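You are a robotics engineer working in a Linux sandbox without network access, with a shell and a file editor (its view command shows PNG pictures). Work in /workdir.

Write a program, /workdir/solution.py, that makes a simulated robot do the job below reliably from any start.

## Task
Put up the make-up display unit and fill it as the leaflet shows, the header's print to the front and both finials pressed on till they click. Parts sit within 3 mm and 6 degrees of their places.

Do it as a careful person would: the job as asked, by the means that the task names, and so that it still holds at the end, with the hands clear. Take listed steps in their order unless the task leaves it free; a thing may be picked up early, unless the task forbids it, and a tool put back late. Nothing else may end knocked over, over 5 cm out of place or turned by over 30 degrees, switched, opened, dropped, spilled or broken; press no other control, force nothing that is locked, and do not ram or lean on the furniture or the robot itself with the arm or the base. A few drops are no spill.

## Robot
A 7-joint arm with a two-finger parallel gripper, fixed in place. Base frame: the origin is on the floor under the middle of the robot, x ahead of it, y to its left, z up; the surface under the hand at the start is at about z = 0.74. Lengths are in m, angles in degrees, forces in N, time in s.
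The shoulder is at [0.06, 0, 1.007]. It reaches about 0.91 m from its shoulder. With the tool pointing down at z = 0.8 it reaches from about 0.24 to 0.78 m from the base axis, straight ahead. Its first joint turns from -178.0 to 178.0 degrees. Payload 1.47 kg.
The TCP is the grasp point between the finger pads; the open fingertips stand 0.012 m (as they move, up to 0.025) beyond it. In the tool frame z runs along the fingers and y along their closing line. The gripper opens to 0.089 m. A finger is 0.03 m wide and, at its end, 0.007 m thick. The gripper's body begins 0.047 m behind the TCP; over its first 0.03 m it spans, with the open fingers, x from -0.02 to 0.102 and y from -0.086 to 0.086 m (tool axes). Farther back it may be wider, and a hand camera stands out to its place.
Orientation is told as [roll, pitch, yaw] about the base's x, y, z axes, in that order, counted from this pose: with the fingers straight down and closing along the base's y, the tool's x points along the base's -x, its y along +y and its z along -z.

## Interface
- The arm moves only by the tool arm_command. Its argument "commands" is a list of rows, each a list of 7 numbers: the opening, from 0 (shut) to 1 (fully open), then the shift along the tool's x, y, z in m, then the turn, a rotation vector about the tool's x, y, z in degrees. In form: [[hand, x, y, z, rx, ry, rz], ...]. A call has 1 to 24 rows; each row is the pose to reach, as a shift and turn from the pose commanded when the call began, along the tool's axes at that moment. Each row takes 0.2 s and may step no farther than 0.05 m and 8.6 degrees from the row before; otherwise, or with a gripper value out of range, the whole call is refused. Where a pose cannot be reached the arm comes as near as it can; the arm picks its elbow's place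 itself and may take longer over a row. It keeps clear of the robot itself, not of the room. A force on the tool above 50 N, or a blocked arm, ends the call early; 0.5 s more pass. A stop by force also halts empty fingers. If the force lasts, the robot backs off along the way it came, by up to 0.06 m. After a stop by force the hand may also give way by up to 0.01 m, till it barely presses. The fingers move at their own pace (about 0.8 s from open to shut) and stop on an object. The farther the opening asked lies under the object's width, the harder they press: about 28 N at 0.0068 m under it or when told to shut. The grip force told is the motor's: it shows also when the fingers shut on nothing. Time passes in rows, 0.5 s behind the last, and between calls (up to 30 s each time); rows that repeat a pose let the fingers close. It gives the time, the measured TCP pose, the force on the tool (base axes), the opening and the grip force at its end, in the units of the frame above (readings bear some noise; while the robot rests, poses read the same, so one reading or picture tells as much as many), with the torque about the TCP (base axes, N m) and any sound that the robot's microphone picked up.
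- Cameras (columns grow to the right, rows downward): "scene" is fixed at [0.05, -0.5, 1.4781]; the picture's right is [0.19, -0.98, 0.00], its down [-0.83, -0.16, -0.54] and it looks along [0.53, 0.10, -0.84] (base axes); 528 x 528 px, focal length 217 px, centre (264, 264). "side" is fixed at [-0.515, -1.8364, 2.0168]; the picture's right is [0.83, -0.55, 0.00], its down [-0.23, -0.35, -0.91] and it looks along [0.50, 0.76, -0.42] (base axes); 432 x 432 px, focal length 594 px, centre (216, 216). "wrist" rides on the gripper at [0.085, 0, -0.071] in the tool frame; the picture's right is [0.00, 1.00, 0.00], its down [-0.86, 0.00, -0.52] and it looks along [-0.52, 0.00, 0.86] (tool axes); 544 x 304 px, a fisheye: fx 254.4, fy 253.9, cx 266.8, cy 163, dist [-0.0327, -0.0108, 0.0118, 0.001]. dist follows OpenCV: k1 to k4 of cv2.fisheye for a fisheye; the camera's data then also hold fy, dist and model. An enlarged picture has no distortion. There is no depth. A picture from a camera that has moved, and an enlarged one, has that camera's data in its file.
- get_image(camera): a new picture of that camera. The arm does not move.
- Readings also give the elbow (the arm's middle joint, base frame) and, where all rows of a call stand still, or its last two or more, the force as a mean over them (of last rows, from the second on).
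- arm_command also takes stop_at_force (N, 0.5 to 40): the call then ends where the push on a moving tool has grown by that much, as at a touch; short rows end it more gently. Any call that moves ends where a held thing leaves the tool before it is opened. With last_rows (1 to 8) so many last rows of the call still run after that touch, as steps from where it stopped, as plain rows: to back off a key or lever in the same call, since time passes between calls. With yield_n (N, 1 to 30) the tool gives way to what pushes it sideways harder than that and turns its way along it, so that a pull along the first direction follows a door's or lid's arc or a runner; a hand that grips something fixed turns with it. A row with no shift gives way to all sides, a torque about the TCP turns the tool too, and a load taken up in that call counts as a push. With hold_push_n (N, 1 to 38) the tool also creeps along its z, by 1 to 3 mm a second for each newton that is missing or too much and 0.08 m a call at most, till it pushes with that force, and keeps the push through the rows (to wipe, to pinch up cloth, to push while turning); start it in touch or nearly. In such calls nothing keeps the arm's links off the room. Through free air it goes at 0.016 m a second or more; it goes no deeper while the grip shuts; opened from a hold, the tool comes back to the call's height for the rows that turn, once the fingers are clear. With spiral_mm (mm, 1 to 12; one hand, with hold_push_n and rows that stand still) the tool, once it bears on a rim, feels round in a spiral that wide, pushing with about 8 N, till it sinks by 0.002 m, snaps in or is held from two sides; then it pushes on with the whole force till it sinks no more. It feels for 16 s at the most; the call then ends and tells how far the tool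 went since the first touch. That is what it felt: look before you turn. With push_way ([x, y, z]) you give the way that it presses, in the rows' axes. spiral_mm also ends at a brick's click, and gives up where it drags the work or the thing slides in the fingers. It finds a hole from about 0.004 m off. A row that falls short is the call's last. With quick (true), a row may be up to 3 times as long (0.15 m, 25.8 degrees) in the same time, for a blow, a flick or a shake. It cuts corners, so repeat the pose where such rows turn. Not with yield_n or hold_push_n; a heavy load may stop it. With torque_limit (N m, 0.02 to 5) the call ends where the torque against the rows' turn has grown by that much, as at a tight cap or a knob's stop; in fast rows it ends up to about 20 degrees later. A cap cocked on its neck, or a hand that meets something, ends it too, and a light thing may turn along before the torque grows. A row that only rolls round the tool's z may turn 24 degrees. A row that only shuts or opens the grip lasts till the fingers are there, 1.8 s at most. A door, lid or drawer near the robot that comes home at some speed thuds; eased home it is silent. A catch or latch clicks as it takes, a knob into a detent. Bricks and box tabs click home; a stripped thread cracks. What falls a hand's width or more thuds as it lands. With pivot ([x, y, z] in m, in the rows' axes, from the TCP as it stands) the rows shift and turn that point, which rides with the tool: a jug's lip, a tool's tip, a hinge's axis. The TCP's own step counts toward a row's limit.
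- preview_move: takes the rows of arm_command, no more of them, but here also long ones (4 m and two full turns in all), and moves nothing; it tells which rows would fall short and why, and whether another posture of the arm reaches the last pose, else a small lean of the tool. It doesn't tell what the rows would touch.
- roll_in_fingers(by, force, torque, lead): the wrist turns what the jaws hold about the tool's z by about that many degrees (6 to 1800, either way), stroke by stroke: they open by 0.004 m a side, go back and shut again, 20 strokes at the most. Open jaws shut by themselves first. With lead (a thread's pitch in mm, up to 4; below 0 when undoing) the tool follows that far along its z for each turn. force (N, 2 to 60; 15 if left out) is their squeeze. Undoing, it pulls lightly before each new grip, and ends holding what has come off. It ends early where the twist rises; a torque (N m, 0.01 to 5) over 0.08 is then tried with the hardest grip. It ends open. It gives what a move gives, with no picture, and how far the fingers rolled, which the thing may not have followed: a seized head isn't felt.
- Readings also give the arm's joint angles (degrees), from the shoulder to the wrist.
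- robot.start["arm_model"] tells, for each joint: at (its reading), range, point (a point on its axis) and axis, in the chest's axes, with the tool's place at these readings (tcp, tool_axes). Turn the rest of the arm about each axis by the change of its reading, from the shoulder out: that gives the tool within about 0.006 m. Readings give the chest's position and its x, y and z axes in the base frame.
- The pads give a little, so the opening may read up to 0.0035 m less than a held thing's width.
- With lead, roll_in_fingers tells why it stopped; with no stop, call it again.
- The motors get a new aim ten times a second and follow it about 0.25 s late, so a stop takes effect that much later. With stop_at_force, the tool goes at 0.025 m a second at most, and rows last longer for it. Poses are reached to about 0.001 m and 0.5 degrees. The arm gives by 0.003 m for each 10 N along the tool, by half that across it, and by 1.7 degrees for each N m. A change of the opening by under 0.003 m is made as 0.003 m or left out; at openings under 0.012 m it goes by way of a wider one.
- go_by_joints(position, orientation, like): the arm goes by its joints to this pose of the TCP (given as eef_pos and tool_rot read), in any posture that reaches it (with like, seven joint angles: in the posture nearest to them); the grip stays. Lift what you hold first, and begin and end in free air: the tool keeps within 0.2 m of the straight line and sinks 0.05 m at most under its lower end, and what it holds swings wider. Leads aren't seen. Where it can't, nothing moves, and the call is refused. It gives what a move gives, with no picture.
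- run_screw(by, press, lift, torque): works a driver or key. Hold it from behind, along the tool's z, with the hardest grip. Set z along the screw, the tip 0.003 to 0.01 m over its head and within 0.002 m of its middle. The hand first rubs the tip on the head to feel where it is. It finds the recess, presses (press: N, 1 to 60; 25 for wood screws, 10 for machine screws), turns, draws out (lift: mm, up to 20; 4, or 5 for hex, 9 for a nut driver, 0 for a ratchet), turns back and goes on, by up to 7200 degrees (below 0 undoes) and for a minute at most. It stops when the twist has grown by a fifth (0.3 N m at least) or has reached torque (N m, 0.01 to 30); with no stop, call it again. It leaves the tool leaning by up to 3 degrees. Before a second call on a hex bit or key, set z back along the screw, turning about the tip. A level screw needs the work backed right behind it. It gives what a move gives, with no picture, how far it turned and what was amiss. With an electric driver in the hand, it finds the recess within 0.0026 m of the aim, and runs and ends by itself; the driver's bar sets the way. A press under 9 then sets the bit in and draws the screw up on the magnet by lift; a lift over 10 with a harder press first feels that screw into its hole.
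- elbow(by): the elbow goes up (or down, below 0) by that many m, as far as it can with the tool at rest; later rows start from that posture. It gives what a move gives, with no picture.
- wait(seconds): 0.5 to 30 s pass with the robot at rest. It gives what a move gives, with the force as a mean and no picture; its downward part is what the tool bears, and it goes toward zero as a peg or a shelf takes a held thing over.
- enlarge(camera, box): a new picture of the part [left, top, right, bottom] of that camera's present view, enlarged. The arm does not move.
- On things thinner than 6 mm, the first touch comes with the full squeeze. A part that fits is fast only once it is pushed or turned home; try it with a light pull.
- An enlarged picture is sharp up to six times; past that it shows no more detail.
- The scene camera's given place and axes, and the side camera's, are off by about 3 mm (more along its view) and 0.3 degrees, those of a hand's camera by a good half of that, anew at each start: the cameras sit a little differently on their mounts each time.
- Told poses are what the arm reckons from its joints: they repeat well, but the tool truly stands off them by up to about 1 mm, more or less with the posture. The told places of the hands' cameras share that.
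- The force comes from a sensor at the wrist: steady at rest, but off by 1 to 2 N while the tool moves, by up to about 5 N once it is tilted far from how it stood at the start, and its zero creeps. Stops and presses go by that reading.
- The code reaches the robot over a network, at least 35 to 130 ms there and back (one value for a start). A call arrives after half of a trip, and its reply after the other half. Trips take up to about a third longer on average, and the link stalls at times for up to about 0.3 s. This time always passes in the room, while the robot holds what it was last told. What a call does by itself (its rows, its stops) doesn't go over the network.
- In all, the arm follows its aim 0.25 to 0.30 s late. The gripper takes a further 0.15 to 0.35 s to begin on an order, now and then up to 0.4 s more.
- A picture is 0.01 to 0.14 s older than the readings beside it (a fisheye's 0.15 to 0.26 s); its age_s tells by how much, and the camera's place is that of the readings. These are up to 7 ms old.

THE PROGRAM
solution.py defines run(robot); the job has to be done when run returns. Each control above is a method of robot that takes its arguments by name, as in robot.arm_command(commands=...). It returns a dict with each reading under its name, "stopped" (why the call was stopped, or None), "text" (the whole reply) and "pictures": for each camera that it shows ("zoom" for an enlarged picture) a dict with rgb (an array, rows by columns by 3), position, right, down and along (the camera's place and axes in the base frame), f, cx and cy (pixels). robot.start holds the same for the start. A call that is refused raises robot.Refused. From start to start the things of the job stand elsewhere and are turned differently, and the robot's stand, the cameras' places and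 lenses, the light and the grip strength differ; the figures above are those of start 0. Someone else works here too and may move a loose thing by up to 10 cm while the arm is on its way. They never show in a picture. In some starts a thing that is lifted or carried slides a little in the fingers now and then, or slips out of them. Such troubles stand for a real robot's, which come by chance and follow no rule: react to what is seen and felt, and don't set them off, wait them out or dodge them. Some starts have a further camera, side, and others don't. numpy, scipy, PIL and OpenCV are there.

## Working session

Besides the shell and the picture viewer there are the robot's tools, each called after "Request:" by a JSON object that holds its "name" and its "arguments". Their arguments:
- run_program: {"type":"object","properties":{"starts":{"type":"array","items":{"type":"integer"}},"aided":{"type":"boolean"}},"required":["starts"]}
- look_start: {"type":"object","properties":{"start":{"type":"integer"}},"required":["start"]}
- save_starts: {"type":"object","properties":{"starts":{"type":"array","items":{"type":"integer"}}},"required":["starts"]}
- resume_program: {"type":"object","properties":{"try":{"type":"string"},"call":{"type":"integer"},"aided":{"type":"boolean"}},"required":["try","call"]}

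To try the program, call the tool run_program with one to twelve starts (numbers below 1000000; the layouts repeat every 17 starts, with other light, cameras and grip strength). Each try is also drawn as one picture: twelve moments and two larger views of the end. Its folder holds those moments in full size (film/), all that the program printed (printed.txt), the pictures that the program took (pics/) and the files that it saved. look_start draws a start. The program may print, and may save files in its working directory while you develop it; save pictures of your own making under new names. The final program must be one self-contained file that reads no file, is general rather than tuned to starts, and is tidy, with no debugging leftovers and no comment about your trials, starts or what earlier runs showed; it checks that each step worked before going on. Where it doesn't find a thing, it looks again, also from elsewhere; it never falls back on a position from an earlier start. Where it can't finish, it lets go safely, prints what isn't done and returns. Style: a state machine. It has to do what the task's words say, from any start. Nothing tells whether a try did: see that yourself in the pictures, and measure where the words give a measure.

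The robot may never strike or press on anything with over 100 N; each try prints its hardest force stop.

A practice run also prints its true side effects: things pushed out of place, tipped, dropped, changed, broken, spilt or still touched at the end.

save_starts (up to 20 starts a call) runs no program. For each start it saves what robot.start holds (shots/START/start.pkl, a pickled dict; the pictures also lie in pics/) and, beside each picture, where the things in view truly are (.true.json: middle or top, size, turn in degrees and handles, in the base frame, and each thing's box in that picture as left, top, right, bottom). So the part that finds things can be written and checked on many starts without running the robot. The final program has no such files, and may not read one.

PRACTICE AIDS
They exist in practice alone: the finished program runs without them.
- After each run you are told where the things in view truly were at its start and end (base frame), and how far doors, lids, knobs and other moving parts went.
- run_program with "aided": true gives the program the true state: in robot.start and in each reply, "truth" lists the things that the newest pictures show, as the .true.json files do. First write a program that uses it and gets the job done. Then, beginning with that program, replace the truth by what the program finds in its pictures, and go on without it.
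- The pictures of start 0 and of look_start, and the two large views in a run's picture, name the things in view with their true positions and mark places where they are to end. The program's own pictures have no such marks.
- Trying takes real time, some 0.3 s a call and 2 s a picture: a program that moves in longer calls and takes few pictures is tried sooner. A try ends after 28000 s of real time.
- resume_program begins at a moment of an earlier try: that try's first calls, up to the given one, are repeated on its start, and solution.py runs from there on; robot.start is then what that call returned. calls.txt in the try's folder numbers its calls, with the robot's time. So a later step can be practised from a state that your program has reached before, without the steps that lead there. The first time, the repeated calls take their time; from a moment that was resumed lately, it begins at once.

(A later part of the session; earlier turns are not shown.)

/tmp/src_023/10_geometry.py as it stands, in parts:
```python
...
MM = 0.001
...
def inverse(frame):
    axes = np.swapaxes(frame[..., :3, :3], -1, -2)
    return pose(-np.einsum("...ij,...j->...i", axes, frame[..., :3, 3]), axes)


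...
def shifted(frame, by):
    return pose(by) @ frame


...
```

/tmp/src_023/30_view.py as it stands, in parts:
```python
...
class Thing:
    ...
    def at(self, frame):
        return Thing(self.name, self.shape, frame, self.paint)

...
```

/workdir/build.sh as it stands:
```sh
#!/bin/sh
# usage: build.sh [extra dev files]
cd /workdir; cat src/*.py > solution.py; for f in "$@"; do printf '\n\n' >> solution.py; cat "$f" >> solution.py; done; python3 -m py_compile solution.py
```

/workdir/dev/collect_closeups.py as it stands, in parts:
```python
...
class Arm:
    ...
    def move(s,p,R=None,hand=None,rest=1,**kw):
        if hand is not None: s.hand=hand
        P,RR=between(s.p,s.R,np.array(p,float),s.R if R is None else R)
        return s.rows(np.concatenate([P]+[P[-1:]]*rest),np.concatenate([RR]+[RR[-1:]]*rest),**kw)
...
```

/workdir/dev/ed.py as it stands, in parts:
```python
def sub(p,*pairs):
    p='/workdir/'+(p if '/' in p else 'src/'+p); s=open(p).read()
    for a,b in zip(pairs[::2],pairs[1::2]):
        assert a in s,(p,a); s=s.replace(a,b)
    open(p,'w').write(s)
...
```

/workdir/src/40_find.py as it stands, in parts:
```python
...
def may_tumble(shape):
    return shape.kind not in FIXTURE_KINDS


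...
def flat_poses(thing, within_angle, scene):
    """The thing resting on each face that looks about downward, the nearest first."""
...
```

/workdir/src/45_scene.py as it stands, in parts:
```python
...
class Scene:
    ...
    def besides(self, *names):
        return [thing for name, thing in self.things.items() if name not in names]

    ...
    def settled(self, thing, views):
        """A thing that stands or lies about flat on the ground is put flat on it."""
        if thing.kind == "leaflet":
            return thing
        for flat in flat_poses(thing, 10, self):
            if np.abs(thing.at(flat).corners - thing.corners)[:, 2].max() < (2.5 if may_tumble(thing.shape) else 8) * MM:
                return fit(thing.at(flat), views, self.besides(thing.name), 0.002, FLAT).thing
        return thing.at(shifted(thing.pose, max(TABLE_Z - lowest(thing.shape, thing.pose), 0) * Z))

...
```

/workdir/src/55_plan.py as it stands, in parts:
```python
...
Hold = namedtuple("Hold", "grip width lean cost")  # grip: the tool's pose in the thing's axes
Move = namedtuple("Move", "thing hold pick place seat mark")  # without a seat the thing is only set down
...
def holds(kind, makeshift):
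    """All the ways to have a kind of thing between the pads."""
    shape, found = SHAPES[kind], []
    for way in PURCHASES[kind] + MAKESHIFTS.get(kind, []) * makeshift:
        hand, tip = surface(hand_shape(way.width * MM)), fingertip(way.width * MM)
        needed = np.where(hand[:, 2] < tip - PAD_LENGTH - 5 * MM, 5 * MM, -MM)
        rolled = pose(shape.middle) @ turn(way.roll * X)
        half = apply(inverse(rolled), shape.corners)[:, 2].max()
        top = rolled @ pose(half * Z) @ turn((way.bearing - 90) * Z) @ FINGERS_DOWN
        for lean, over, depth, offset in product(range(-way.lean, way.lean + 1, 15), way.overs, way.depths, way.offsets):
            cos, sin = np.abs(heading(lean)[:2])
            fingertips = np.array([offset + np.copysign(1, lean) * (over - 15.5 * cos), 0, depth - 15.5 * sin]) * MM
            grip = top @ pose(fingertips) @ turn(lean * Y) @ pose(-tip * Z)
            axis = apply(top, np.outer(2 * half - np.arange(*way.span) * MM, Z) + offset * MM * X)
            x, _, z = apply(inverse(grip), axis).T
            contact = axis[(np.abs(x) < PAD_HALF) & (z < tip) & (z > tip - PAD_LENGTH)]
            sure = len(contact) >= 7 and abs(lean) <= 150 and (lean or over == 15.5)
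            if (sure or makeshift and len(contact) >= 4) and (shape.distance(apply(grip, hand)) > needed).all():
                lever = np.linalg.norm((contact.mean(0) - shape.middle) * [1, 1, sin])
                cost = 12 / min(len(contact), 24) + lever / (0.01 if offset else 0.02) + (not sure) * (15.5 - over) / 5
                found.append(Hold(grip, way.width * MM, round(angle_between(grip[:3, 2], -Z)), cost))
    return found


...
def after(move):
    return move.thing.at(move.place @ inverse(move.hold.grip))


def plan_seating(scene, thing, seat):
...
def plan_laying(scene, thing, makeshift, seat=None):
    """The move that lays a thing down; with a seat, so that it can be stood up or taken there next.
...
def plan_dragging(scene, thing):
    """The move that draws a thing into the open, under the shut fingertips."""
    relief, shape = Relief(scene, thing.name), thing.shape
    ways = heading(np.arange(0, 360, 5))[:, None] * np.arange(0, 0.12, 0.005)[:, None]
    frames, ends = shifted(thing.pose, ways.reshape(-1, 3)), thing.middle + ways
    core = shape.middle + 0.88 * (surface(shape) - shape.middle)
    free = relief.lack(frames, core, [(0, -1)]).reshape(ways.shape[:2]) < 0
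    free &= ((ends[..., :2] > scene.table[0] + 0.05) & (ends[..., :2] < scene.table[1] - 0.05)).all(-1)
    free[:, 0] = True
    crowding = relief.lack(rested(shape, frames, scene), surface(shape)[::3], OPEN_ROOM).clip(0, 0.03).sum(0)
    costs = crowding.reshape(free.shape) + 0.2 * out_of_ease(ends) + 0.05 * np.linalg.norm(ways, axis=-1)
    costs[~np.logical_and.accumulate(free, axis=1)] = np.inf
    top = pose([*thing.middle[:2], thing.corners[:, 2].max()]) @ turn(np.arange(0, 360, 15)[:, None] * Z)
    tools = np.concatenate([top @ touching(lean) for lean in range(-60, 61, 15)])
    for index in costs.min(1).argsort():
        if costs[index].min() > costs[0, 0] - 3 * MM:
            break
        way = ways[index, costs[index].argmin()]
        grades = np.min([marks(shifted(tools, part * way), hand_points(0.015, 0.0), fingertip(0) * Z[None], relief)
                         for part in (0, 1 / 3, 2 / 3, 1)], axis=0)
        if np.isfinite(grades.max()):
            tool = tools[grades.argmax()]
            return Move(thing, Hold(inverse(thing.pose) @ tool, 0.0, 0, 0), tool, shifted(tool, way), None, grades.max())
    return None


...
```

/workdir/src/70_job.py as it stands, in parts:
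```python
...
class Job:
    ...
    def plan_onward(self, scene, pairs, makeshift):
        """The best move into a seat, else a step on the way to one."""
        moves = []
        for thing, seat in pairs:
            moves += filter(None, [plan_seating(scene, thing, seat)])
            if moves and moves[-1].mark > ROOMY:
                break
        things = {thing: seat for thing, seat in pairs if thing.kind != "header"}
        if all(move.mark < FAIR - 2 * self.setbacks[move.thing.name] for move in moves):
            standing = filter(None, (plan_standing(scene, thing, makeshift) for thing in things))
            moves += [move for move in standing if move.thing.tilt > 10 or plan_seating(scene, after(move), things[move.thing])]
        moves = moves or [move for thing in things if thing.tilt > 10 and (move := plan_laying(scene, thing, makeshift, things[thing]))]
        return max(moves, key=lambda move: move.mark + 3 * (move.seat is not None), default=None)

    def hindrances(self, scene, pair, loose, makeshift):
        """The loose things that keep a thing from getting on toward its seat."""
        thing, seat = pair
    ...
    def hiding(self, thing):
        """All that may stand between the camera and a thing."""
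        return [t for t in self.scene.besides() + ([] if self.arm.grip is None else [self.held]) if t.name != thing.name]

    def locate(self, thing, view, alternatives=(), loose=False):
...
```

```bash
cd /workdir && export OMP_NUM_THREADS=1 && (python3 dev/det2.py 1700,1701,1702,1703,1704,1705,1706,1707,1708 > /tmp/d1.txt 2>&1 & python3 dev/det2.py 1709,1710,1711,1712,1713,1714,1715,1716 > /tmp/d2.txt 2>&1; wait); cat /tmp/d1.txt /tmp/d2.txt | cut -c1-260
```

```text
1700 37s  
1701 40s  base 0.76/0.78**BAD d4 tilt 0/0.0; left post 0.68/0.67**BAD d5 tilt 0/0.0; right post 0.72/0.59**BAD d5 tilt 0/0.0; pink pot 0.81/0.85**BAD d5 tilt 0/0.0; gold pot 0.79/0.73**BAD d5 tilt 0/0.0; teal pot 0.73/0.83**BAD d5 tilt 23/21.0; purple pot 0.73
1702 42s  
1703 36s  
1704 59s  teal pot 0.70/0.82**BAD d2 tilt 4/0.0
1705 39s  
1706 35s  
1707 46s  
1708 37s  
1709 37s  
1710 68s  dark bottle 0.37/0.66
1711 37s  rail 0.65/0.82**BAD d4 tilt 0/0.0; pink pot 0.78/0.75**BAD d2 tilt 5/0.0; teal pot 0.67/0.79**BAD d4 tilt 0/0.0; light bottle 0.77/0.66**BAD d4 tilt 90/90.0
1712 36s  
1713 38s  teal pot 0.71/0.77**BAD d2 tilt 4/0.0
1714 78s  dark bottle 0.45/0.63
1715 38s  
1716 44s  
```

```bash
cd /workdir && export OMP_NUM_THREADS=1 && (M=1 python3 dev/simplan.py 1700,1701,1702,1703,1704,1705,1706,1707,1708 > /tmp/d1.txt 2>&1 & M=1 python3 dev/simplan.py 1709,1710,1711,1712,1713,1714,1715,1716 > /tmp/d2.txt 2>&1; wait); cat /tmp/d1.txt /tmp/d2.txt | cut -c1-330
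```

```text
1700 14s UNDONE [] [] header m9.6 l0 off-20
1701 18s UNDONE [] [] light bottle>up m3.4 l45; purple pot>up m8.2 l15; header m8.1 l15 off-6
1702 14s UNDONE [] [] beige lipstick>up m4.9 l90; header m9.7 l0 off-20
1703 16s UNDONE [] [] red lipstick>up m4.1 l75; header m7.4 l15 NORoom 26@7/27 end 38 off-6
1704 18s UNDONE [] [] brown lipstick>up m5.0 l75; purple lipstick>up m-0.7 l60; header m12.8 l0 off0
1705 43s UNDONE [] [] orange lipstick>down m5.8 l105; orange lipstick>up m5.8 l45; red lipstick>down m-1.7 l75; red lipstick>up m6.0 l75; gold pot>up m10.2 l15; header m12.2 l0 off0
1706 14s UNDONE [] [] purple lipstick>up m5.0 l75; right post m4.2 l30; header m8.6 l15 off-6
1707 18s UNDONE [] [] pink lipstick>up m5.2 l60; dark bottle>up m4.5 l60; header m12.0 l0 off0
1708 30s UNDONE [] [] pink lipstick>up m5.4 l60; orange lipstick>up m4.0 l60; beige lipstick>down m-4.8 l135; beige lipstick m2.6 l30; header m5.9 l15 off-26
1709 24s UNDONE [] [] orange lipstick>down m6.0 l105; orange lipstick>up m6.0 l45; teal pot>up m9.9 l15; header m12.1 l0 off0
1710 12s UNDONE [] [] header m7.8 l15 off-6
1711 19s UNDONE [] [] red lipstick>up m5.9 l75; purple lipstick>up m1.6 l75; light bottle>up m5.4 l60; header m12.3 l0 off0
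1712 15s UNDONE [] [] light bottle>up m5.4 l60; header m12.4 l0 off0
1713 24s UNDONE [] [] brown lipstick>up m1.1 l90; purple lipstick>down m5.8 l105; purple lipstick>up m5.8 l60; right post>up m12.9 l0; gold pot>up m4.3 l30; header m12.3 l0 off0
1714 18s UNDONE [] [] beige lipstick>up m5.0 l75; pink pot>up m11.7 l15; header m11.6 l0 off0
1715 14s UNDONE [] [] dark bottle>up m5.3 l60; header m12.2 l0 off0
1716 36s UNDONE [] [] orange lipstick>up m5.9 l75; red lipstick>down m5.8 l90; red lipstick>up m5.8 l45; beige lipstick>down m5.8 l105; beige lipstick>up m5.8 l60; pink pot>up m10.7 l15; header m9.7 l0 off-20
```

```bash
cd /workdir && cat src/20_shapes.py src/25_parts.py src/30_view.py
```

```text
# -------------------------------------------------------------------- shapes

Solid = namedtuple("Solid", "centre half round bevel paint")
Skin = namedtuple("Skin", "points normals paints")
OWN = "own"  # stands for the paint that tells one thing of a kind from the others


def corners(solid):
    flat = heading(np.arange(0, 360, 30))[:, :2] if solid.round else [[1, 1], [1, -1], [-1, -1], [-1, 1]]
    return solid.centre + solid.half * np.vstack([np.c_[flat, np.full(len(flat), z)] for z in (-1, 1)])


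class Shape:
    """Solids and edges of a thing, given in mm. Its origin is mid-foot, z is up."""

    def __init__(self, kind, step, symmetry):
        self.kind, self.step = kind, step * MM
        self.symmetry = symmetry  # equal turns about z; 0 for a round thing
        self.solids, self.tubes, self._edges = [], [], []

    def _edge(self, points, tangents, first, second, bevel, weight):
        """Edge points with the normals of the two faces that meet there."""
        self._edges.append(np.hstack([
            np.broadcast_to(a, (len(points), np.shape(a)[-1]))
            for a in (points, tangents, first, second, [bevel * MM], [weight])]))

    def line(self, middle, tangent, half, first, second, bevel=0.0, weight=1.0):
        points = np.multiply(middle, MM) + spread(half * MM, self.step)[:, None] * tangent
        self._edge(points, tangent, first, second, bevel, weight)

    def ring(self, centre, radius, first, second, bevel=0.0, weight=1.0):
        """A level circle; the faces' normals are given as (outward, upward)."""
        out = heading(spread(180, np.degrees(self.step / (abs(radius) * MM))))
        self._edge((np.array(centre) + radius * out) * MM, np.cross(Z, out),
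                   unit(first[0] * out + first[1] * Z), unit(second[0] * out + second[1] * Z),
                   bevel, weight)

    def frame(self, centre, size, first, second, bevel=0.0, weight=1.0, corner=1.5):
        """A level rectangle; the faces' normals are given as (outward, upward)."""
        for i, along in ((0, Y), (1, X)):
            for out in (np.eye(3)[i], -np.eye(3)[i]):
                self.line(np.array(centre) + out * size[i] / 2, along, size[1 - i] / 2 - corner,
                          unit(first[0] * out + first[1] * Z), unit(second[0] * out + second[1] * Z),
                          bevel, weight)

    def solid(self, size, span, paint=None, at=(0, 0), bevel=0.0, round=False):
        self.solids.append(Solid(np.array([*at, np.mean(span)]) * MM,
                                 np.array([*size, span[1] - span[0]]) * MM / 2,
                                 round, bevel * MM, paint))

    def box(self, size, span, paint, at=(0, 0), bevel=0.5, corner=None, top=1.0, foot=0.5):
        corner = bevel if corner is None else corner
        self.solid(size, span, paint, at, corner)
        for sx in (-1, 1):
            for sy in (-1, 1):
                self.line([at[0] + sx * size[0] / 2, at[1] + sy * size[1] / 2, np.mean(span)], Z,
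                          (span[1] - span[0]) / 2 - bevel - 0.5, sx * X, sy * Y, corner)
        for z, up, weight in ((span[1], 1, top), (span[0], -1, foot)):
            if weight:
                self.frame([*at, z], size, (1, 0), (0, up), bevel, weight, corner + 1)

    def cylinder(self, diameter, span, paint, bevel=0.5, top=1.0, foot=0.5):
        self.solid((diameter, diameter), span, paint, bevel=bevel, round=True)
        half = (span[1] - span[0]) / 2 - bevel
        self.tubes.append((diameter / 2 * MM, np.mean(span) * MM + spread(half * MM, self.step)))
        for z, up, weight in ((span[1], 1, top), (span[0], -1, foot)):
            if weight:
                self.ring([0, 0, z], diameter / 2, (1, 0), (0, up), bevel, weight)

    def done(self):
        self.edges = np.vstack(self._edges) if self._edges else np.zeros((0, 14))
        self.centres = np.array([s.centre for s in self.solids])
        self.halves = np.array([s.half for s in self.solids])
        self.rounds = np.array([s.round for s in self.solids])
        self.bevels = np.array([s.bevel for s in self.solids])
        low, high = (self.centres - self.halves).min(0), (self.centres + self.halves).max(0)
        self.middle, self.radius = (low + high) / 2, np.linalg.norm(high - low) / 2
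        self.height = high[2]
        self.corners = np.vstack([corners(s) for s in self.solids])
        self.skin = self._skin() if self._edges else None
        return self

    def _skin(self):
        """Patches of the surface: their middles, normals and paints.

        The normals' lengths go with the areas, so that a view sums them to about 1.
        """
        rng, parts = np.random.default_rng(0), []
        step = max(self.radius / 10, 5.5 * MM)
        for s in self.solids:
            ticks = [spread(h, step) for h in s.half]
            for i in (2,) if s.round else range(3):
                for sign in (-1, 1):
                    grid = np.stack(np.meshgrid(*ticks[:i], sign * s.half[i], *ticks[i + 1:]), -1).reshape(-1, 3)
                    grid += rng.uniform(-1, 1, grid.shape) * s.half / [len(t) for t in ticks] * (np.arange(3) != i)
                    area = 4 * np.prod(s.half) / s.half[i] / len(grid)
                    grid = grid[np.hypot(*grid.T[:2]) < s.half[0]] if s.round else grid
                    parts.append((s.centre + grid, np.tile(sign * area * np.eye(3)[i], (len(grid), 1)), s.paint))
            for z in ticks[2] if s.round else ():
                out = heading(spread(180, 36) + rng.uniform(0, 36))
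                area = 4 * np.pi * s.half[0] * s.half[2] / len(out) / len(ticks[2])
                parts.append((s.centre + s.half[0] * out + z * Z, area * out, s.paint))
        points, normals = (np.vstack([p[i] for p in parts]) for i in (0, 1))
        paints = np.array([p[2] or "" for p in parts for _ in p[0]])
        bare = self.distance(points + unit(normals) * 0.3 * MM) > 0
        return Skin(points[bare], 4 * normals[bare] / np.linalg.norm(normals[bare], axis=1).sum(), paints[bare])

    def outline(self, eye):
        """Edge points as seen from eye (own axes): points, tangents, weights."""
        points, tangents, first, second = np.split(self.edges[:, :12], 4, axis=1)
        bevel, weight = self.edges[:, 12:13], self.edges[:, 13]
        sight = unit(eye - points)
        facing = np.stack([dot(first, sight), dot(second, sight)])
        crease = facing.min(0) > 0
        diagonal = unit(first + second)
        across = unit(np.cross(tangents, sight))
        across *= np.sign(dot(across, diagonal))[:, None]
        points = points + bevel * (np.where(crease[:, None], diagonal, across) - first - second)
        sharpness = 1 - dot(first, second)
        weight = weight * (facing.max(0) > 0.08)
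        weight *= np.where(crease & (sharpness > 0.01), (facing.min(0) > 0.15) * sharpness / (2 + 2 * bevel[:, 0] / MM), 1)
        parts = [(points, tangents, weight)]
        for radius, heights in self.tubes:
            off = np.hypot(*eye[:2])
            for side in (-1, 1):
                out = heading(bearing(eye) + side * np.degrees(np.arccos(radius / max(off, radius))))
                parts.append((radius * out + heights[:, None] * Z, np.tile(Z, (len(heights), 1)),
                              np.full(len(heights), float(off > 0.15 * abs(eye[2])))))
        return [np.concatenate(column) for column in zip(*parts)]

    def first_hit(self, start, way, grow=0.0):
        """At what multiple of its way each ray (own axes) meets the shape; inf if it doesn't."""
        start, way = np.broadcast_arrays(start - self.centres[:, None], way + 1e-9)
        half = self.halves[:, None] + grow
        a, b = (-half - start) / way, (half - start) / way
        enter, leave = np.minimum(a, b), np.maximum(a, b)
        if self.rounds.any():
            k = self.rounds
            start, way = start[k][..., :2], way[k][..., :2]
            mid = -dot(start, way) / dot(way, way)
            nearest = start + mid[..., None] * way
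            room = (half[k][..., 0] ** 2 - dot(nearest, nearest)) / dot(way, way)
            reach = np.where(room > 0, np.sqrt(np.abs(room)), -1.0)
            enter[k, :, :2], leave[k, :, :2] = (mid - reach)[..., None], (mid + reach)[..., None]
        enter, leave = enter.max(-1), leave.min(-1)
        return np.where((enter < leave) & (leave > 0), enter, np.inf).min(0)

    def blocks(self, eye, points, grow):
        """Which points (own axes) this shape hides from the eye."""
        return self.first_hit(eye, points - eye, grow) < 1

    def distance(self, points):
        """Distance of points (own axes) from the shape; below 0 inside it."""
        best = np.full(points.shape[:-1], np.inf, points.dtype)
        for s in self.solids:
            d = np.abs(points - s.centre.astype(points.dtype))
            if s.round:
                d = np.stack([np.hypot(d[..., 0], d[..., 1]), d[..., 2]], -1)
            d -= (s.half[1:] if s.round else s.half).astype(points.dtype)
            outside = np.maximum(d, 0)
            best = np.minimum(best, np.sqrt(dot(outside, outside)) + np.minimum(d.max(-1), 0))
        return best


# ------------------------------------------------ the unit and what goes with it
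# On the base, x runs from left to right as seen from the front, y to the back.

TABLE_Z = 0.74
TRAY_TOP, BAR_TOP, RAIL_TOP, POST_TOP, PIN_TOP, MAT_TOP = 24, 46, 32, 135, 141, 8
RAIL_SLOT = (0, -4)
POCKETS = [(x, 0) for x in (-70, -42, -14, 14, 42, 70)]
BOTTLE_WELLS = [(-110, -4), (110, -4)]
POT_WELLS = [(x, -64) for x in (-90, -30, 30, 90)]
SOCKETS = [(-105, 68), (105, 68)]
POST_HOLDERS, HEADER_STAND = [(-100, 25), (100, 25)], (0, 97)  # on one of the mats
OUT, IN, UP = (1, 0), (-1, 0), (0, 1)


def base_shape():
    s = Shape("base", 6, 1)
    s.box((266, 50), (0, BAR_TOP), "black", at=(0, 70), bevel=0.7, corner=3)
    s.box((266, 140), (0, TRAY_TOP), "white", at=(0, -25), corner=5)
    for wells, radius in ((POT_WELLS, 19.3), (BOTTLE_WELLS, 15.3)):
        for well in wells:
            s.ring([*well, TRAY_TOP], radius, IN, UP)
    s.frame([*RAIL_SLOT, TRAY_TOP], (176.6, 36.6), IN, UP)
    for socket in SOCKETS:
        s.frame([*socket, BAR_TOP], (23.4, 19.4), IN, UP)
    return s.done()


def rail_shape():
    s = Shape("rail", 4, 2)
    s.box((174.8, 35), (0, RAIL_TOP), "brass", bevel=0.6, corner=1.5)
    for pocket in POCKETS:
        s.frame([*pocket, RAIL_TOP], (20.7, 20.7), IN, UP)
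    return s.done()


def lipstick_shape():
    s = Shape("lipstick", 3, 4)
    s.box((19, 19), (34, 74), OWN, bevel=1.5, foot=0)
    s.box((18.5, 18.5), (0, 34), "black", bevel=0.6, top=0)
    for z in (31, 35):
        s.frame([0, 0, z], (18.8, 18.8), OUT, OUT, weight=0.5, corner=2)
    return s.done()


def bottle_shape():
    s = Shape("bottle", 3, 0)
    s.cylinder(29, (0, 57.7), OWN, bevel=4.7, foot=0)
    s.ring([0, 0, 0], 14.5, OUT, (0, -1), 2, 0.5)
    s.cylinder(22.6, (57.7, 88), "black", bevel=2.3, foot=0)
    s.ring([0, 0, 60.6], 11.3, OUT, OUT, weight=0.5)
    return s.done()


def pot_shape():
    s = Shape("pot", 3, 0)
    s.cylinder(37, (12, 25), OWN, bevel=1.4, foot=0)
    s.cylinder(36.7, (0, 12), "black", bevel=1, top=0)
    s.ring([0, 0, 12], 18.4, OUT, OUT, weight=0.5)
    return s.done()


def post_shape():
    s = Shape("post", 3, 2)
    s.solid((22, 18), (0, POST_TOP), "brass")
    s.frame([0, 0, 0], (22, 18), OUT, (0, -1), 0.5, 0.5)
    for sx in (-1, 1):
        for sy in (-1, 1):
            s.line([sx * 11, sy * 9, POST_TOP / 2], Z, 66, sx * X, sy * Y, 0.5)
            s.line([sx * 11, sy * 2.7, 87], Z, 46, sx * X, -sy * Y, 0.3, 0.5)
            s.line([sx * 11, sy * 5.9, POST_TOP], Y, 2.4, sx * X, Z, 0.4, 2)
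            s.line([sx * 8, sy * 2.7, POST_TOP], X, 2.4, -sy * Y, Z, 0.3, 2)
        s.line([0, sx * 9, POST_TOP], X, 10, sx * Y, Z, 0.4, 2)
        s.line([sx * 5, 0, POST_TOP], Y, 2.4, sx * X, Z, 0.3)
    s.cylinder(6, (POST_TOP, PIN_TOP), None, bevel=1.2, foot=0)
    return s.done()


def pin_shape():
    """The pin on a post's top, in the post's axes."""
    s = Shape("pin", 1.5, 0)
    s.cylinder(6, (POST_TOP, PIN_TOP), "brass", bevel=1.2, foot=0)
    return s.done()


def header_shape():
    """The print is on the face that looks along -y."""
    s = Shape("header", 4, 1)
    s.box((197.6, 4), (0, 100), "card", bevel=0.3)
    return s.done()


def finial_shape():
    s = Shape("finial", 2, 0)
    s.cylinder(24.7, (0, 14.3), "spot", bevel=0.3, top=0, foot=0.8)
    s.solid((16, 16), (14.3, 20.5), "spot", round=True)
    s.ring([0, 0, 14.3], 12.35, OUT, (0.75, 0.66))
    s.ring([0, 0, 19], 8.2, (0.75, 0.66), (0.25, 1), weight=0.8)
    return s.done()


def mat_shape(with_holders):
    """One of the two mats carries the holders of the posts and the header."""
    s = Shape("mat", 10, 1 if with_holders else 2)
    s.box((270, 230), (0, MAT_TOP), "mat", bevel=1, corner=2)
    if with_holders:
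        s.solid((207, 15), (MAT_TOP, 30), at=HEADER_STAND)
        for holder in POST_HOLDERS:
            s.solid((31, 27), (MAT_TOP, 18), at=holder)
    return s.done()


def leaflet_shape():
    s = Shape("leaflet", 12, 1)
    s.box((420, 1), (0, 297), "print", bevel=0)
    return s.done()


SHAPES = {s.kind: s for s in (base_shape(), rail_shape(), lipstick_shape(), bottle_shape(), pot_shape(),
                              post_shape(), header_shape(), finial_shape(), mat_shape(False),
                              leaflet_shape())}
HOLDER_MAT, PIN = mat_shape(True), pin_shape()

# The leaflet's steps. A seat gives the part, what carries it, where its mouth is and how deep it goes.
Seat = namedtuple("Seat", "name step kind paint carrier mouth depth")


def seats(step, kind, paints, carrier, places, top, depth):
    sides = ("left", "right") if len(places) == 2 else ("",) * len(places)
    return [Seat(f"{paint or side} {kind}".strip(), step, kind, paint, carrier, np.array([*place, top]) * MM,
                 depth * MM) for paint, side, place in zip(paints, sides, places)]


SEATS = (seats(2, "rail", [None], "base", [RAIL_SLOT], TRAY_TOP, 11)
         + seats(3, "lipstick", ["beige", "pink", "orange", "red", "purple", "brown"], "rail", POCKETS, RAIL_TOP, 24)
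         + seats(4, "bottle", ["light", "dark"], "base", BOTTLE_WELLS, TRAY_TOP, 11)
         + seats(5, "pot", ["pink", "gold", "teal", "purple"], "base", POT_WELLS, TRAY_TOP, 11)
         + seats(6, "post", [None] * 2, "base", SOCKETS, BAR_TOP, 33)
         + seats(7, "header", [None], "posts", [(0, 0)], POST_TOP, 102)
         + seats(8, "finial", [None] * 2, "post", [(0, 0)] * 2, PIN_TOP, PIN_TOP - POST_TOP))


# ------------------------------------------------------- the hand and its eye

FULL_OPENING = 0.089
CAMERA_MOUNT = pose([0.0851, 0.0006, -0.0704],
                    np.column_stack([Y, unit([-0.856, 0, -0.517]), unit([-0.517, 0, 0.856])]))


def fingertip(opening):
    """How far the fingertips stand beyond the TCP at this opening."""
    return np.sqrt(0.056 ** 2 - (opening / 2 - 0.0085) ** 2) - 0.031


def hand_shape(opening, with_camera=True):
    hand = Shape("hand", 5, 1)
    h, t = opening / 2 / MM, fingertip(opening) / MM

    def block(x, y, z):
        hand.solid((x[1] - x[0], abs(y[1] - y[0])), z, at=(np.mean(x), np.mean(y)))

    for s in (-1, 1):
        block((-15.5, 15.5), (s * h, s * (h + 7.3)), (t - 40, t - 2))
        block((-13.5, 13.5), (s * h, s * (h + 7.3)), (t - 10, t))
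        block((-9, 9), (s * (h + 7), s * (h + 13.5)), (t - 42, t - 8))
        block((-14.5, 14.5), (s * (h + 2), s * (h + 18)), (-60, t - 39))
        block((-10, 10), (s * (h + 10), s * (h + 32)), (-70, t - 47))
        block((-8, 8), (s * (h + 20), s * min(h + 51, 87)), (-80, t - 60))
    block((-24, 31), (-52, 52), (-65, -47))
    if with_camera:
        block((-31, 34), (-52, 52), (-100, -65))
        block((-40, 40), (-50, 50), (-300, -100))
        block((-53, -30), (-18, 18), (-122, -82))
        block((73, 109), (-17, 17), (-98, -64))
        block((35, 85), (-10, 10), (-122, -85))
    return hand.done()


class View:
    """A picture of the wrist camera, with the tool's pose when it was taken."""

    def __init__(self, picture, opening, mount):
        self.rgb = picture["rgb"]
        self.focal = np.array([picture["f"], picture.get("fy", picture["f"])])
        self.centre = np.array([picture["cx"], picture["cy"]]) - 0.5
        self.fisheye = [float(k) for k in picture["dist"]] if picture.get("model") == "fisheye" else None
        axes = np.column_stack([picture["right"], picture["down"], picture["along"]])
        self.tool = pose(picture["position"], Rotation.from_matrix(axes).as_matrix()) @ inverse(CAMERA_MOUNT)
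        self.mount_at(mount)
        self.hand = hand_shape(opening, with_camera=False)

    @cached_property
    def shade(self):
        return cv2.GaussianBlur(np.log(self.rgb.astype(np.float32) + 40), (0, 0), 0.7)

    @property
    def grid(self):
        """The column and row of each pixel."""
        return np.moveaxis(np.indices(self.rgb.shape[:2], np.float32)[::-1], 0, -1)

    def mount_at(self, mount):
        self.camera = self.told = self.tool @ mount

    @property
    def eye(self):
        return place_of(self.camera)

    def project(self, points):
        p = (points - self.eye.astype(points.dtype)) @ self.camera[:3, :3].astype(points.dtype)
        if self.fisheye is None:
            scale = 1 / np.maximum(p[..., 2], 1e-4)
        else:
            r = np.hypot(p[..., 0], p[..., 1]) + 1e-9
            a = np.arctan2(r, p[..., 2])
            scale = a * self._bend(np.minimum(a, 1.5) ** 2) / r
        return self.centre.astype(p.dtype) + self.focal.astype(p.dtype) * p[..., :2] * scale[..., None]

    def _bend(self, square):
        k = self.fisheye
        return 1 + square * (k[0] + square * (k[1] + square * (k[2] + square * k[3])))

    def rays(self, pixels):
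        p = (pixels - self.centre) / self.focal
        if self.fisheye is None:
            ahead = np.ones(p.shape[:-1])
        else:
            bent = a = np.linalg.norm(p, axis=-1) + 1e-9
            for _ in range(6):
                a = bent / self._bend(a ** 2)
            ahead = bent / np.tan(a)
        return unit(np.concatenate([p, ahead[..., None]], -1)) @ self.camera[:3, :3].T

    def inside(self, pixels, border=3):
        ok = ((pixels > border) & (pixels < np.array(self.rgb.shape[1::-1]) - 1 - border)).all(-1)
        if self.fisheye is not None:
            ok &= np.linalg.norm(pixels - self.centre, axis=-1) < self.focal[0]
        return ok

    def shows(self, points, radius):
        """Whether a ball around each point may reach into the picture."""
        size = 1.5 * self.focal[0] * radius / np.linalg.norm(points - self.eye, axis=-1)
        half = np.array(self.rgb.shape[1::-1]) / 2
        return (np.abs(self.project(points) - half) < half + size[..., None]).all(-1)

    def hidden(self, points, things, grow=0.0):
        """Which points the hand or one of the things hides."""
        out = np.zeros(len(points), bool)
        if not len(points):
            return out
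        way = unit(points - self.eye)
        for shape, frame, margin in [(self.hand, self.tool, 1.5 * MM)] + [
                (t.shape, t.pose, grow) for t in things]:
            to = apply(frame, shape.middle[None])[0] - self.eye
            near = ~out & (dot(to, to) - np.maximum(way @ to, 0) ** 2 < (shape.radius + 0.003) ** 2)
            if near.any():
                back = inverse(frame)
                out[near] = shape.blocks(apply(back, self.eye[None])[0], apply(back, points[near]), margin)
        return out

    def sample(self, image, pixels):
        flat = pixels.reshape(-1, 2).astype(np.float32)
        rows = -(-len(flat) // 1024)
        grid = np.resize(flat, (rows, 1024, 2))
        values = cv2.remap(image, grid, None, cv2.INTER_LINEAR, borderMode=cv2.BORDER_REPLICATE)
        return values.reshape(rows * 1024, -1)[:len(flat)].reshape(pixels.shape[:-1] + image.shape[2:])


class Thing:
    def __init__(self, name, shape, frame, paint=None):
        self.name, self.shape, self.pose, self.paint = name, shape, frame, paint

    def at(self, frame):
        return Thing(self.name, self.shape, frame, self.paint)

    @property
    def middle(self):
        return apply(self.pose, self.shape.middle[None])[0]

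    @property
    def kind(self):
        return self.shape.kind

    @property
    def corners(self):
        return apply(self.pose, self.shape.corners)

    @property
    def tilt(self):
        return float(angle_between(self.pose[:3, 2], Z))


# -------------------------------------------------------------- edge fitting

Match = namedtuple("Match", "index points normals offsets strength weight pixel")
# The share of a thing's visible edges that was found, the same in the worst direction, and their amount.
Fit = namedtuple("Fit", "thing share weakest amount")


def visible_outline(view, thing, others):
    """Indices of the thing's outline points that this view shows."""
    points, _, weight = thing.shape.outline(apply(inverse(thing.pose), view.eye[None])[0])
    world = apply(thing.pose, points)
    index = np.flatnonzero((weight > 0) & view.inside(view.project(world)))
    lifted = world[index] + unit(view.eye - world[index]) * 2.5 * MM
    keep = ~view.hidden(lifted, others)
    back = inverse(thing.pose)
    keep &= ~thing.shape.blocks(apply(back, view.eye[None])[0], apply(back, lifted),
                                -0.3 * MM - 0.3 * thing.shape.bevels[:, None, None])
    return index[keep]


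def match_edges(view, thing, index, reach):
    """Looks across each outline point for the picture's edge, up to reach away.

    Each match says that the point has to move by its offset along its normal.
    """
    points, tangents, weight = thing.shape.outline(apply(inverse(thing.pose), view.eye[None])[0])
    points, tangents = apply(thing.pose, points[index]), tangents[index] @ thing.pose[:3, :3].T
    normals = unit(np.cross(tangents, points - view.eye))
    here = view.project(points)
    along = view.project(points + tangents * MM) - here
    across = unit(along)[:, ::-1] * [1, -1]
    gain = dot(view.project(points + normals * MM) - here, across) / MM
    across, gain = across * np.sign(gain)[:, None], np.maximum(np.abs(gain), 1.0)
    stride = np.maximum(reach * gain / 10, 0.5)
    steps = np.arange(-12, 13)
    slide = np.array([-1, 0, 1]) * min(thing.shape.step / 3, 1.5 * MM) / MM
    pixels = (here[:, None, None] + (stride[:, None] * steps)[..., None, None] * across[:, None, None]
              + slide[:, None] * along[:, None, None])
    profile = view.sample(view.shade, pixels).mean(2)
    change = np.linalg.norm(profile[:, 2:] - profile[:, :-2], axis=-1) / np.minimum(stride, 1.5)[:, None]
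    before, middle, after = change[:, :-2], change[:, 1:-1], change[:, 2:]
    away = steps[2:-2] * stride[:, None] / np.maximum(reach * gain, 1.5)[:, None]
    merit = (middle >= before) * (middle >= after) * middle / (middle + 0.3) * np.exp(-1.2 * away ** 2)
    best = merit.argmax(1)
    rows = np.arange(len(best))
    a, b, c = before[rows, best], middle[rows, best], after[rows, best]
    shift = steps[2:-2][best] + np.clip(0.5 * (a - c) / np.minimum(a - 2 * b + c, -1e-6), -0.5, 0.5)
    strength = (merit[rows, best] > 0) * b ** 2 / (b ** 2 + 0.09 ** 2)
    return Match(index, points, normals, shift * stride / gain, strength, weight[index], 1 / gain)


def match_weights(match, scale):
    scale = np.maximum(scale, 0.7 * match.pixel)
    return (match.weight * match.strength / (1 + (match.offsets / scale) ** 2) ** 2
            / ((0.3 * MM) ** 2 + (0.6 * match.pixel) ** 2))


def nudged(frame, step, about):
    """The pose after a shift step[:3] and a turn step[3:] (radians) about a point."""
    return shifted(turned_about(frame, about, np.degrees(step[3:])), step[:3])


def edge_equations(match, about, scale):
    """Rows and weights of the least-squares step for a shift and a turn."""
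    rows = np.hstack([match.normals, np.cross(match.points - about, match.normals)])
    return rows, match_weights(match, scale) * min(1.0, 30 / max(match.weight.sum(), 1))


def fit(thing, views, others, reach, slack, axes=np.eye(3)):
    """Moves a thing onto its edges in the pictures.

    slack holds how far its present pose may be off, along (mm) and about
    (degrees) the given axes.
    """
    start = thing
    frame = np.kron(np.eye(2), axes)
    prior = frame @ np.diag(1 / np.r_[np.multiply(slack[:3], MM), np.radians(slack[3:])] ** 2) @ frame.T
    reaches = [r for r in reach * 0.7 ** np.arange(8) if r > MM] + [MM, MM]
    for count, reach in enumerate(reaches):
        if count % 3 == 0:
            shown = [(view, visible_outline(view, thing, others)) for view in views]
        matches = [match_edges(view, thing, index, reach) for view, index in shown if len(index) > 3]
        if not matches:
            return Fit(start, 0.0, 0.0, 0.0)
        drift = np.r_[thing.middle - start.middle, np.radians(turn_of(thing.pose @ inverse(start.pose)))]
        left, right = prior.copy(), -prior @ drift
        for match in matches:
            rows, weights = edge_equations(match, thing.middle, reach / 2)
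            left += rows.T @ (rows * weights[:, None])
            right += rows.T @ (weights * match.offsets)
        thing = thing.at(nudged(thing.pose, np.linalg.solve(left, right), thing.middle))
    _, _, normals, offsets, strength, weight, pixel = (np.concatenate(column) for column in zip(*matches))
    found = weight * strength / (1 + (offsets / np.maximum(0.5 * MM, 0.6 * pixel)) ** 4)
    share = found.sum() / (weight.sum() + 3)
    borne, shown = ((normals.T * w) @ normals + 3 * part * np.eye(3) for w, part in ((found, share), (weight, 1)))
    return Fit(thing, share, np.linalg.eigvals(np.linalg.solve(shown, borne)).real.min(), weight.sum())


def register(view, things):
    """Moves the camera from its told place to where the picture shows it to be among the things."""
    prior = 1 / np.r_[[MM] * 3, np.radians([0.15] * 3)] ** 2
    shown = [(t, visible_outline(view, t, [other for other in things if other is not t])) for t in things]
    for reach in 0.004 * 0.7 ** np.arange(5):
        drift = np.r_[view.eye - place_of(view.told), np.radians(turn_of(view.camera @ inverse(view.told)))]
        left, right = np.diag(prior), -prior * drift
        for match in (match_edges(view, thing, index, reach) for thing, index in shown if len(index) > 3):
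            rows, weights = edge_equations(match, view.eye, reach / 2)
            left += rows.T @ (rows * weights[:, None])
            right -= rows.T @ (weights * match.offsets)
        view.camera = nudged(view.camera, np.linalg.solve(left, right), view.eye)
```

```bash
cd /workdir && awk 'length>120{print FILENAME": "FNR": "length}' src/*.py; ./build.sh; python3 -m pyflakes solution.py 2>&1 | head; python3 - <<'E'
import re,ast
s=open('/workdir/solution.py').read()
t=ast.parse(s)
names=set()
for n in ast.walk(t):
    if isinstance(n,(ast.FunctionDef,ast.ClassDef)): names.add(n.name)
for n in t.body:
    if isinstance(n,ast.Assign):
        for x in ast.walk(n.targets[0]):
            if isinstance(x,ast.Name): names.add(x.id)
print([n for n in names if len(re.findall(r'\b'+n+r'\b',s))<2])
E
```

```text
src/20_shapes.py: 123: 123
src/45_scene.py: 238: 121
src/55_plan.py: 60: 121
src/55_plan.py: 249: 121
src/70_job.py: 325: 128
src/70_job.py: 326: 136
src/70_job.py: 460: 121
python3.13: No module named pyflakes
['finish', 'insert', 'carry', 'recover', 'set_down', 'drag', 'grasp', 'release', 'choose', 'align', 'thread']
```

```bash
cd /workdir && python3 - <<'E'
exec(open('dev/ed.py').read())
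sub('src/20_shapes.py','''        weight *= np.where(crease & (sharpness > 0.01), (facing.min(0) > 0.15) * sharpness / (2 + 2 * bevel[:, 0] / MM), 1)
''','''        faint = (facing.min(0) > 0.15) * sharpness / (2 + 2 * bevel[:, 0] / MM)
        weight *= np.where(crease & (sharpness > 0.01), faint, 1)
''')
sub('src/45_scene.py','''        for flat in flat_poses(thing, 10, self):
            if np.abs(thing.at(flat).corners - thing.corners)[:, 2].max() < (2.5 if may_tumble(thing.shape) else 8) * MM:
''','''        doubt = (2.5 if may_tumble(thing.shape) else 8) * MM
        for flat in flat_poses(thing, 10, self):
            if np.abs(thing.at(flat).corners - thing.corners)[:, 2].max() < doubt:
''')
sub('src/55_plan.py','''        for lean, over, depth, offset in product(range(-way.lean, way.lean + 1, 15), way.overs, way.depths, way.offsets):
''','''        leans = range(-way.lean, way.lean + 1, 15)
        for lean, over, depth, offset in product(leans, way.overs, way.depths, way.offsets):
''','''            return Move(thing, Hold(inverse(thing.pose) @ tool, 0.0, 0, 0), tool, shifted(tool, way), None, grades.max())
''','''            hold = Hold(inverse(thing.pose) @ tool, 0.0, 0, 0)
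            return Move(thing, hold, tool, shifted(tool, way), None, grades.max())
''')
sub('src/70_job.py','''            moves += [move for move in standing if move.thing.tilt > 10 or plan_seating(scene, after(move), things[move.thing])]
        moves = moves or [move for thing in things if thing.tilt > 10 and (move := plan_laying(scene, thing, makeshift, things[thing]))]
''','''            moves += [move for move in standing
                      if move.thing.tilt > 10 or plan_seating(scene, after(move), things[move.thing])]
        if not moves:
            moves += filter(None, (plan_laying(scene, thing, makeshift, seat)
                                   for thing, seat in things.items() if thing.tilt > 10))
''','''        return [t for t in self.scene.besides() + ([] if self.arm.grip is None else [self.held]) if t.name != thing.name]
''','''        held = [] if self.arm.grip is None else [self.held]
        return [other for other in self.scene.besides() + held if other.name != thing.name]
''')
E
awk 'length>120{print FILENAME": "FNR": "length}' src/*.py; ./build.sh dev/rec.py dev/trace.py
```

```text
(no output)
```

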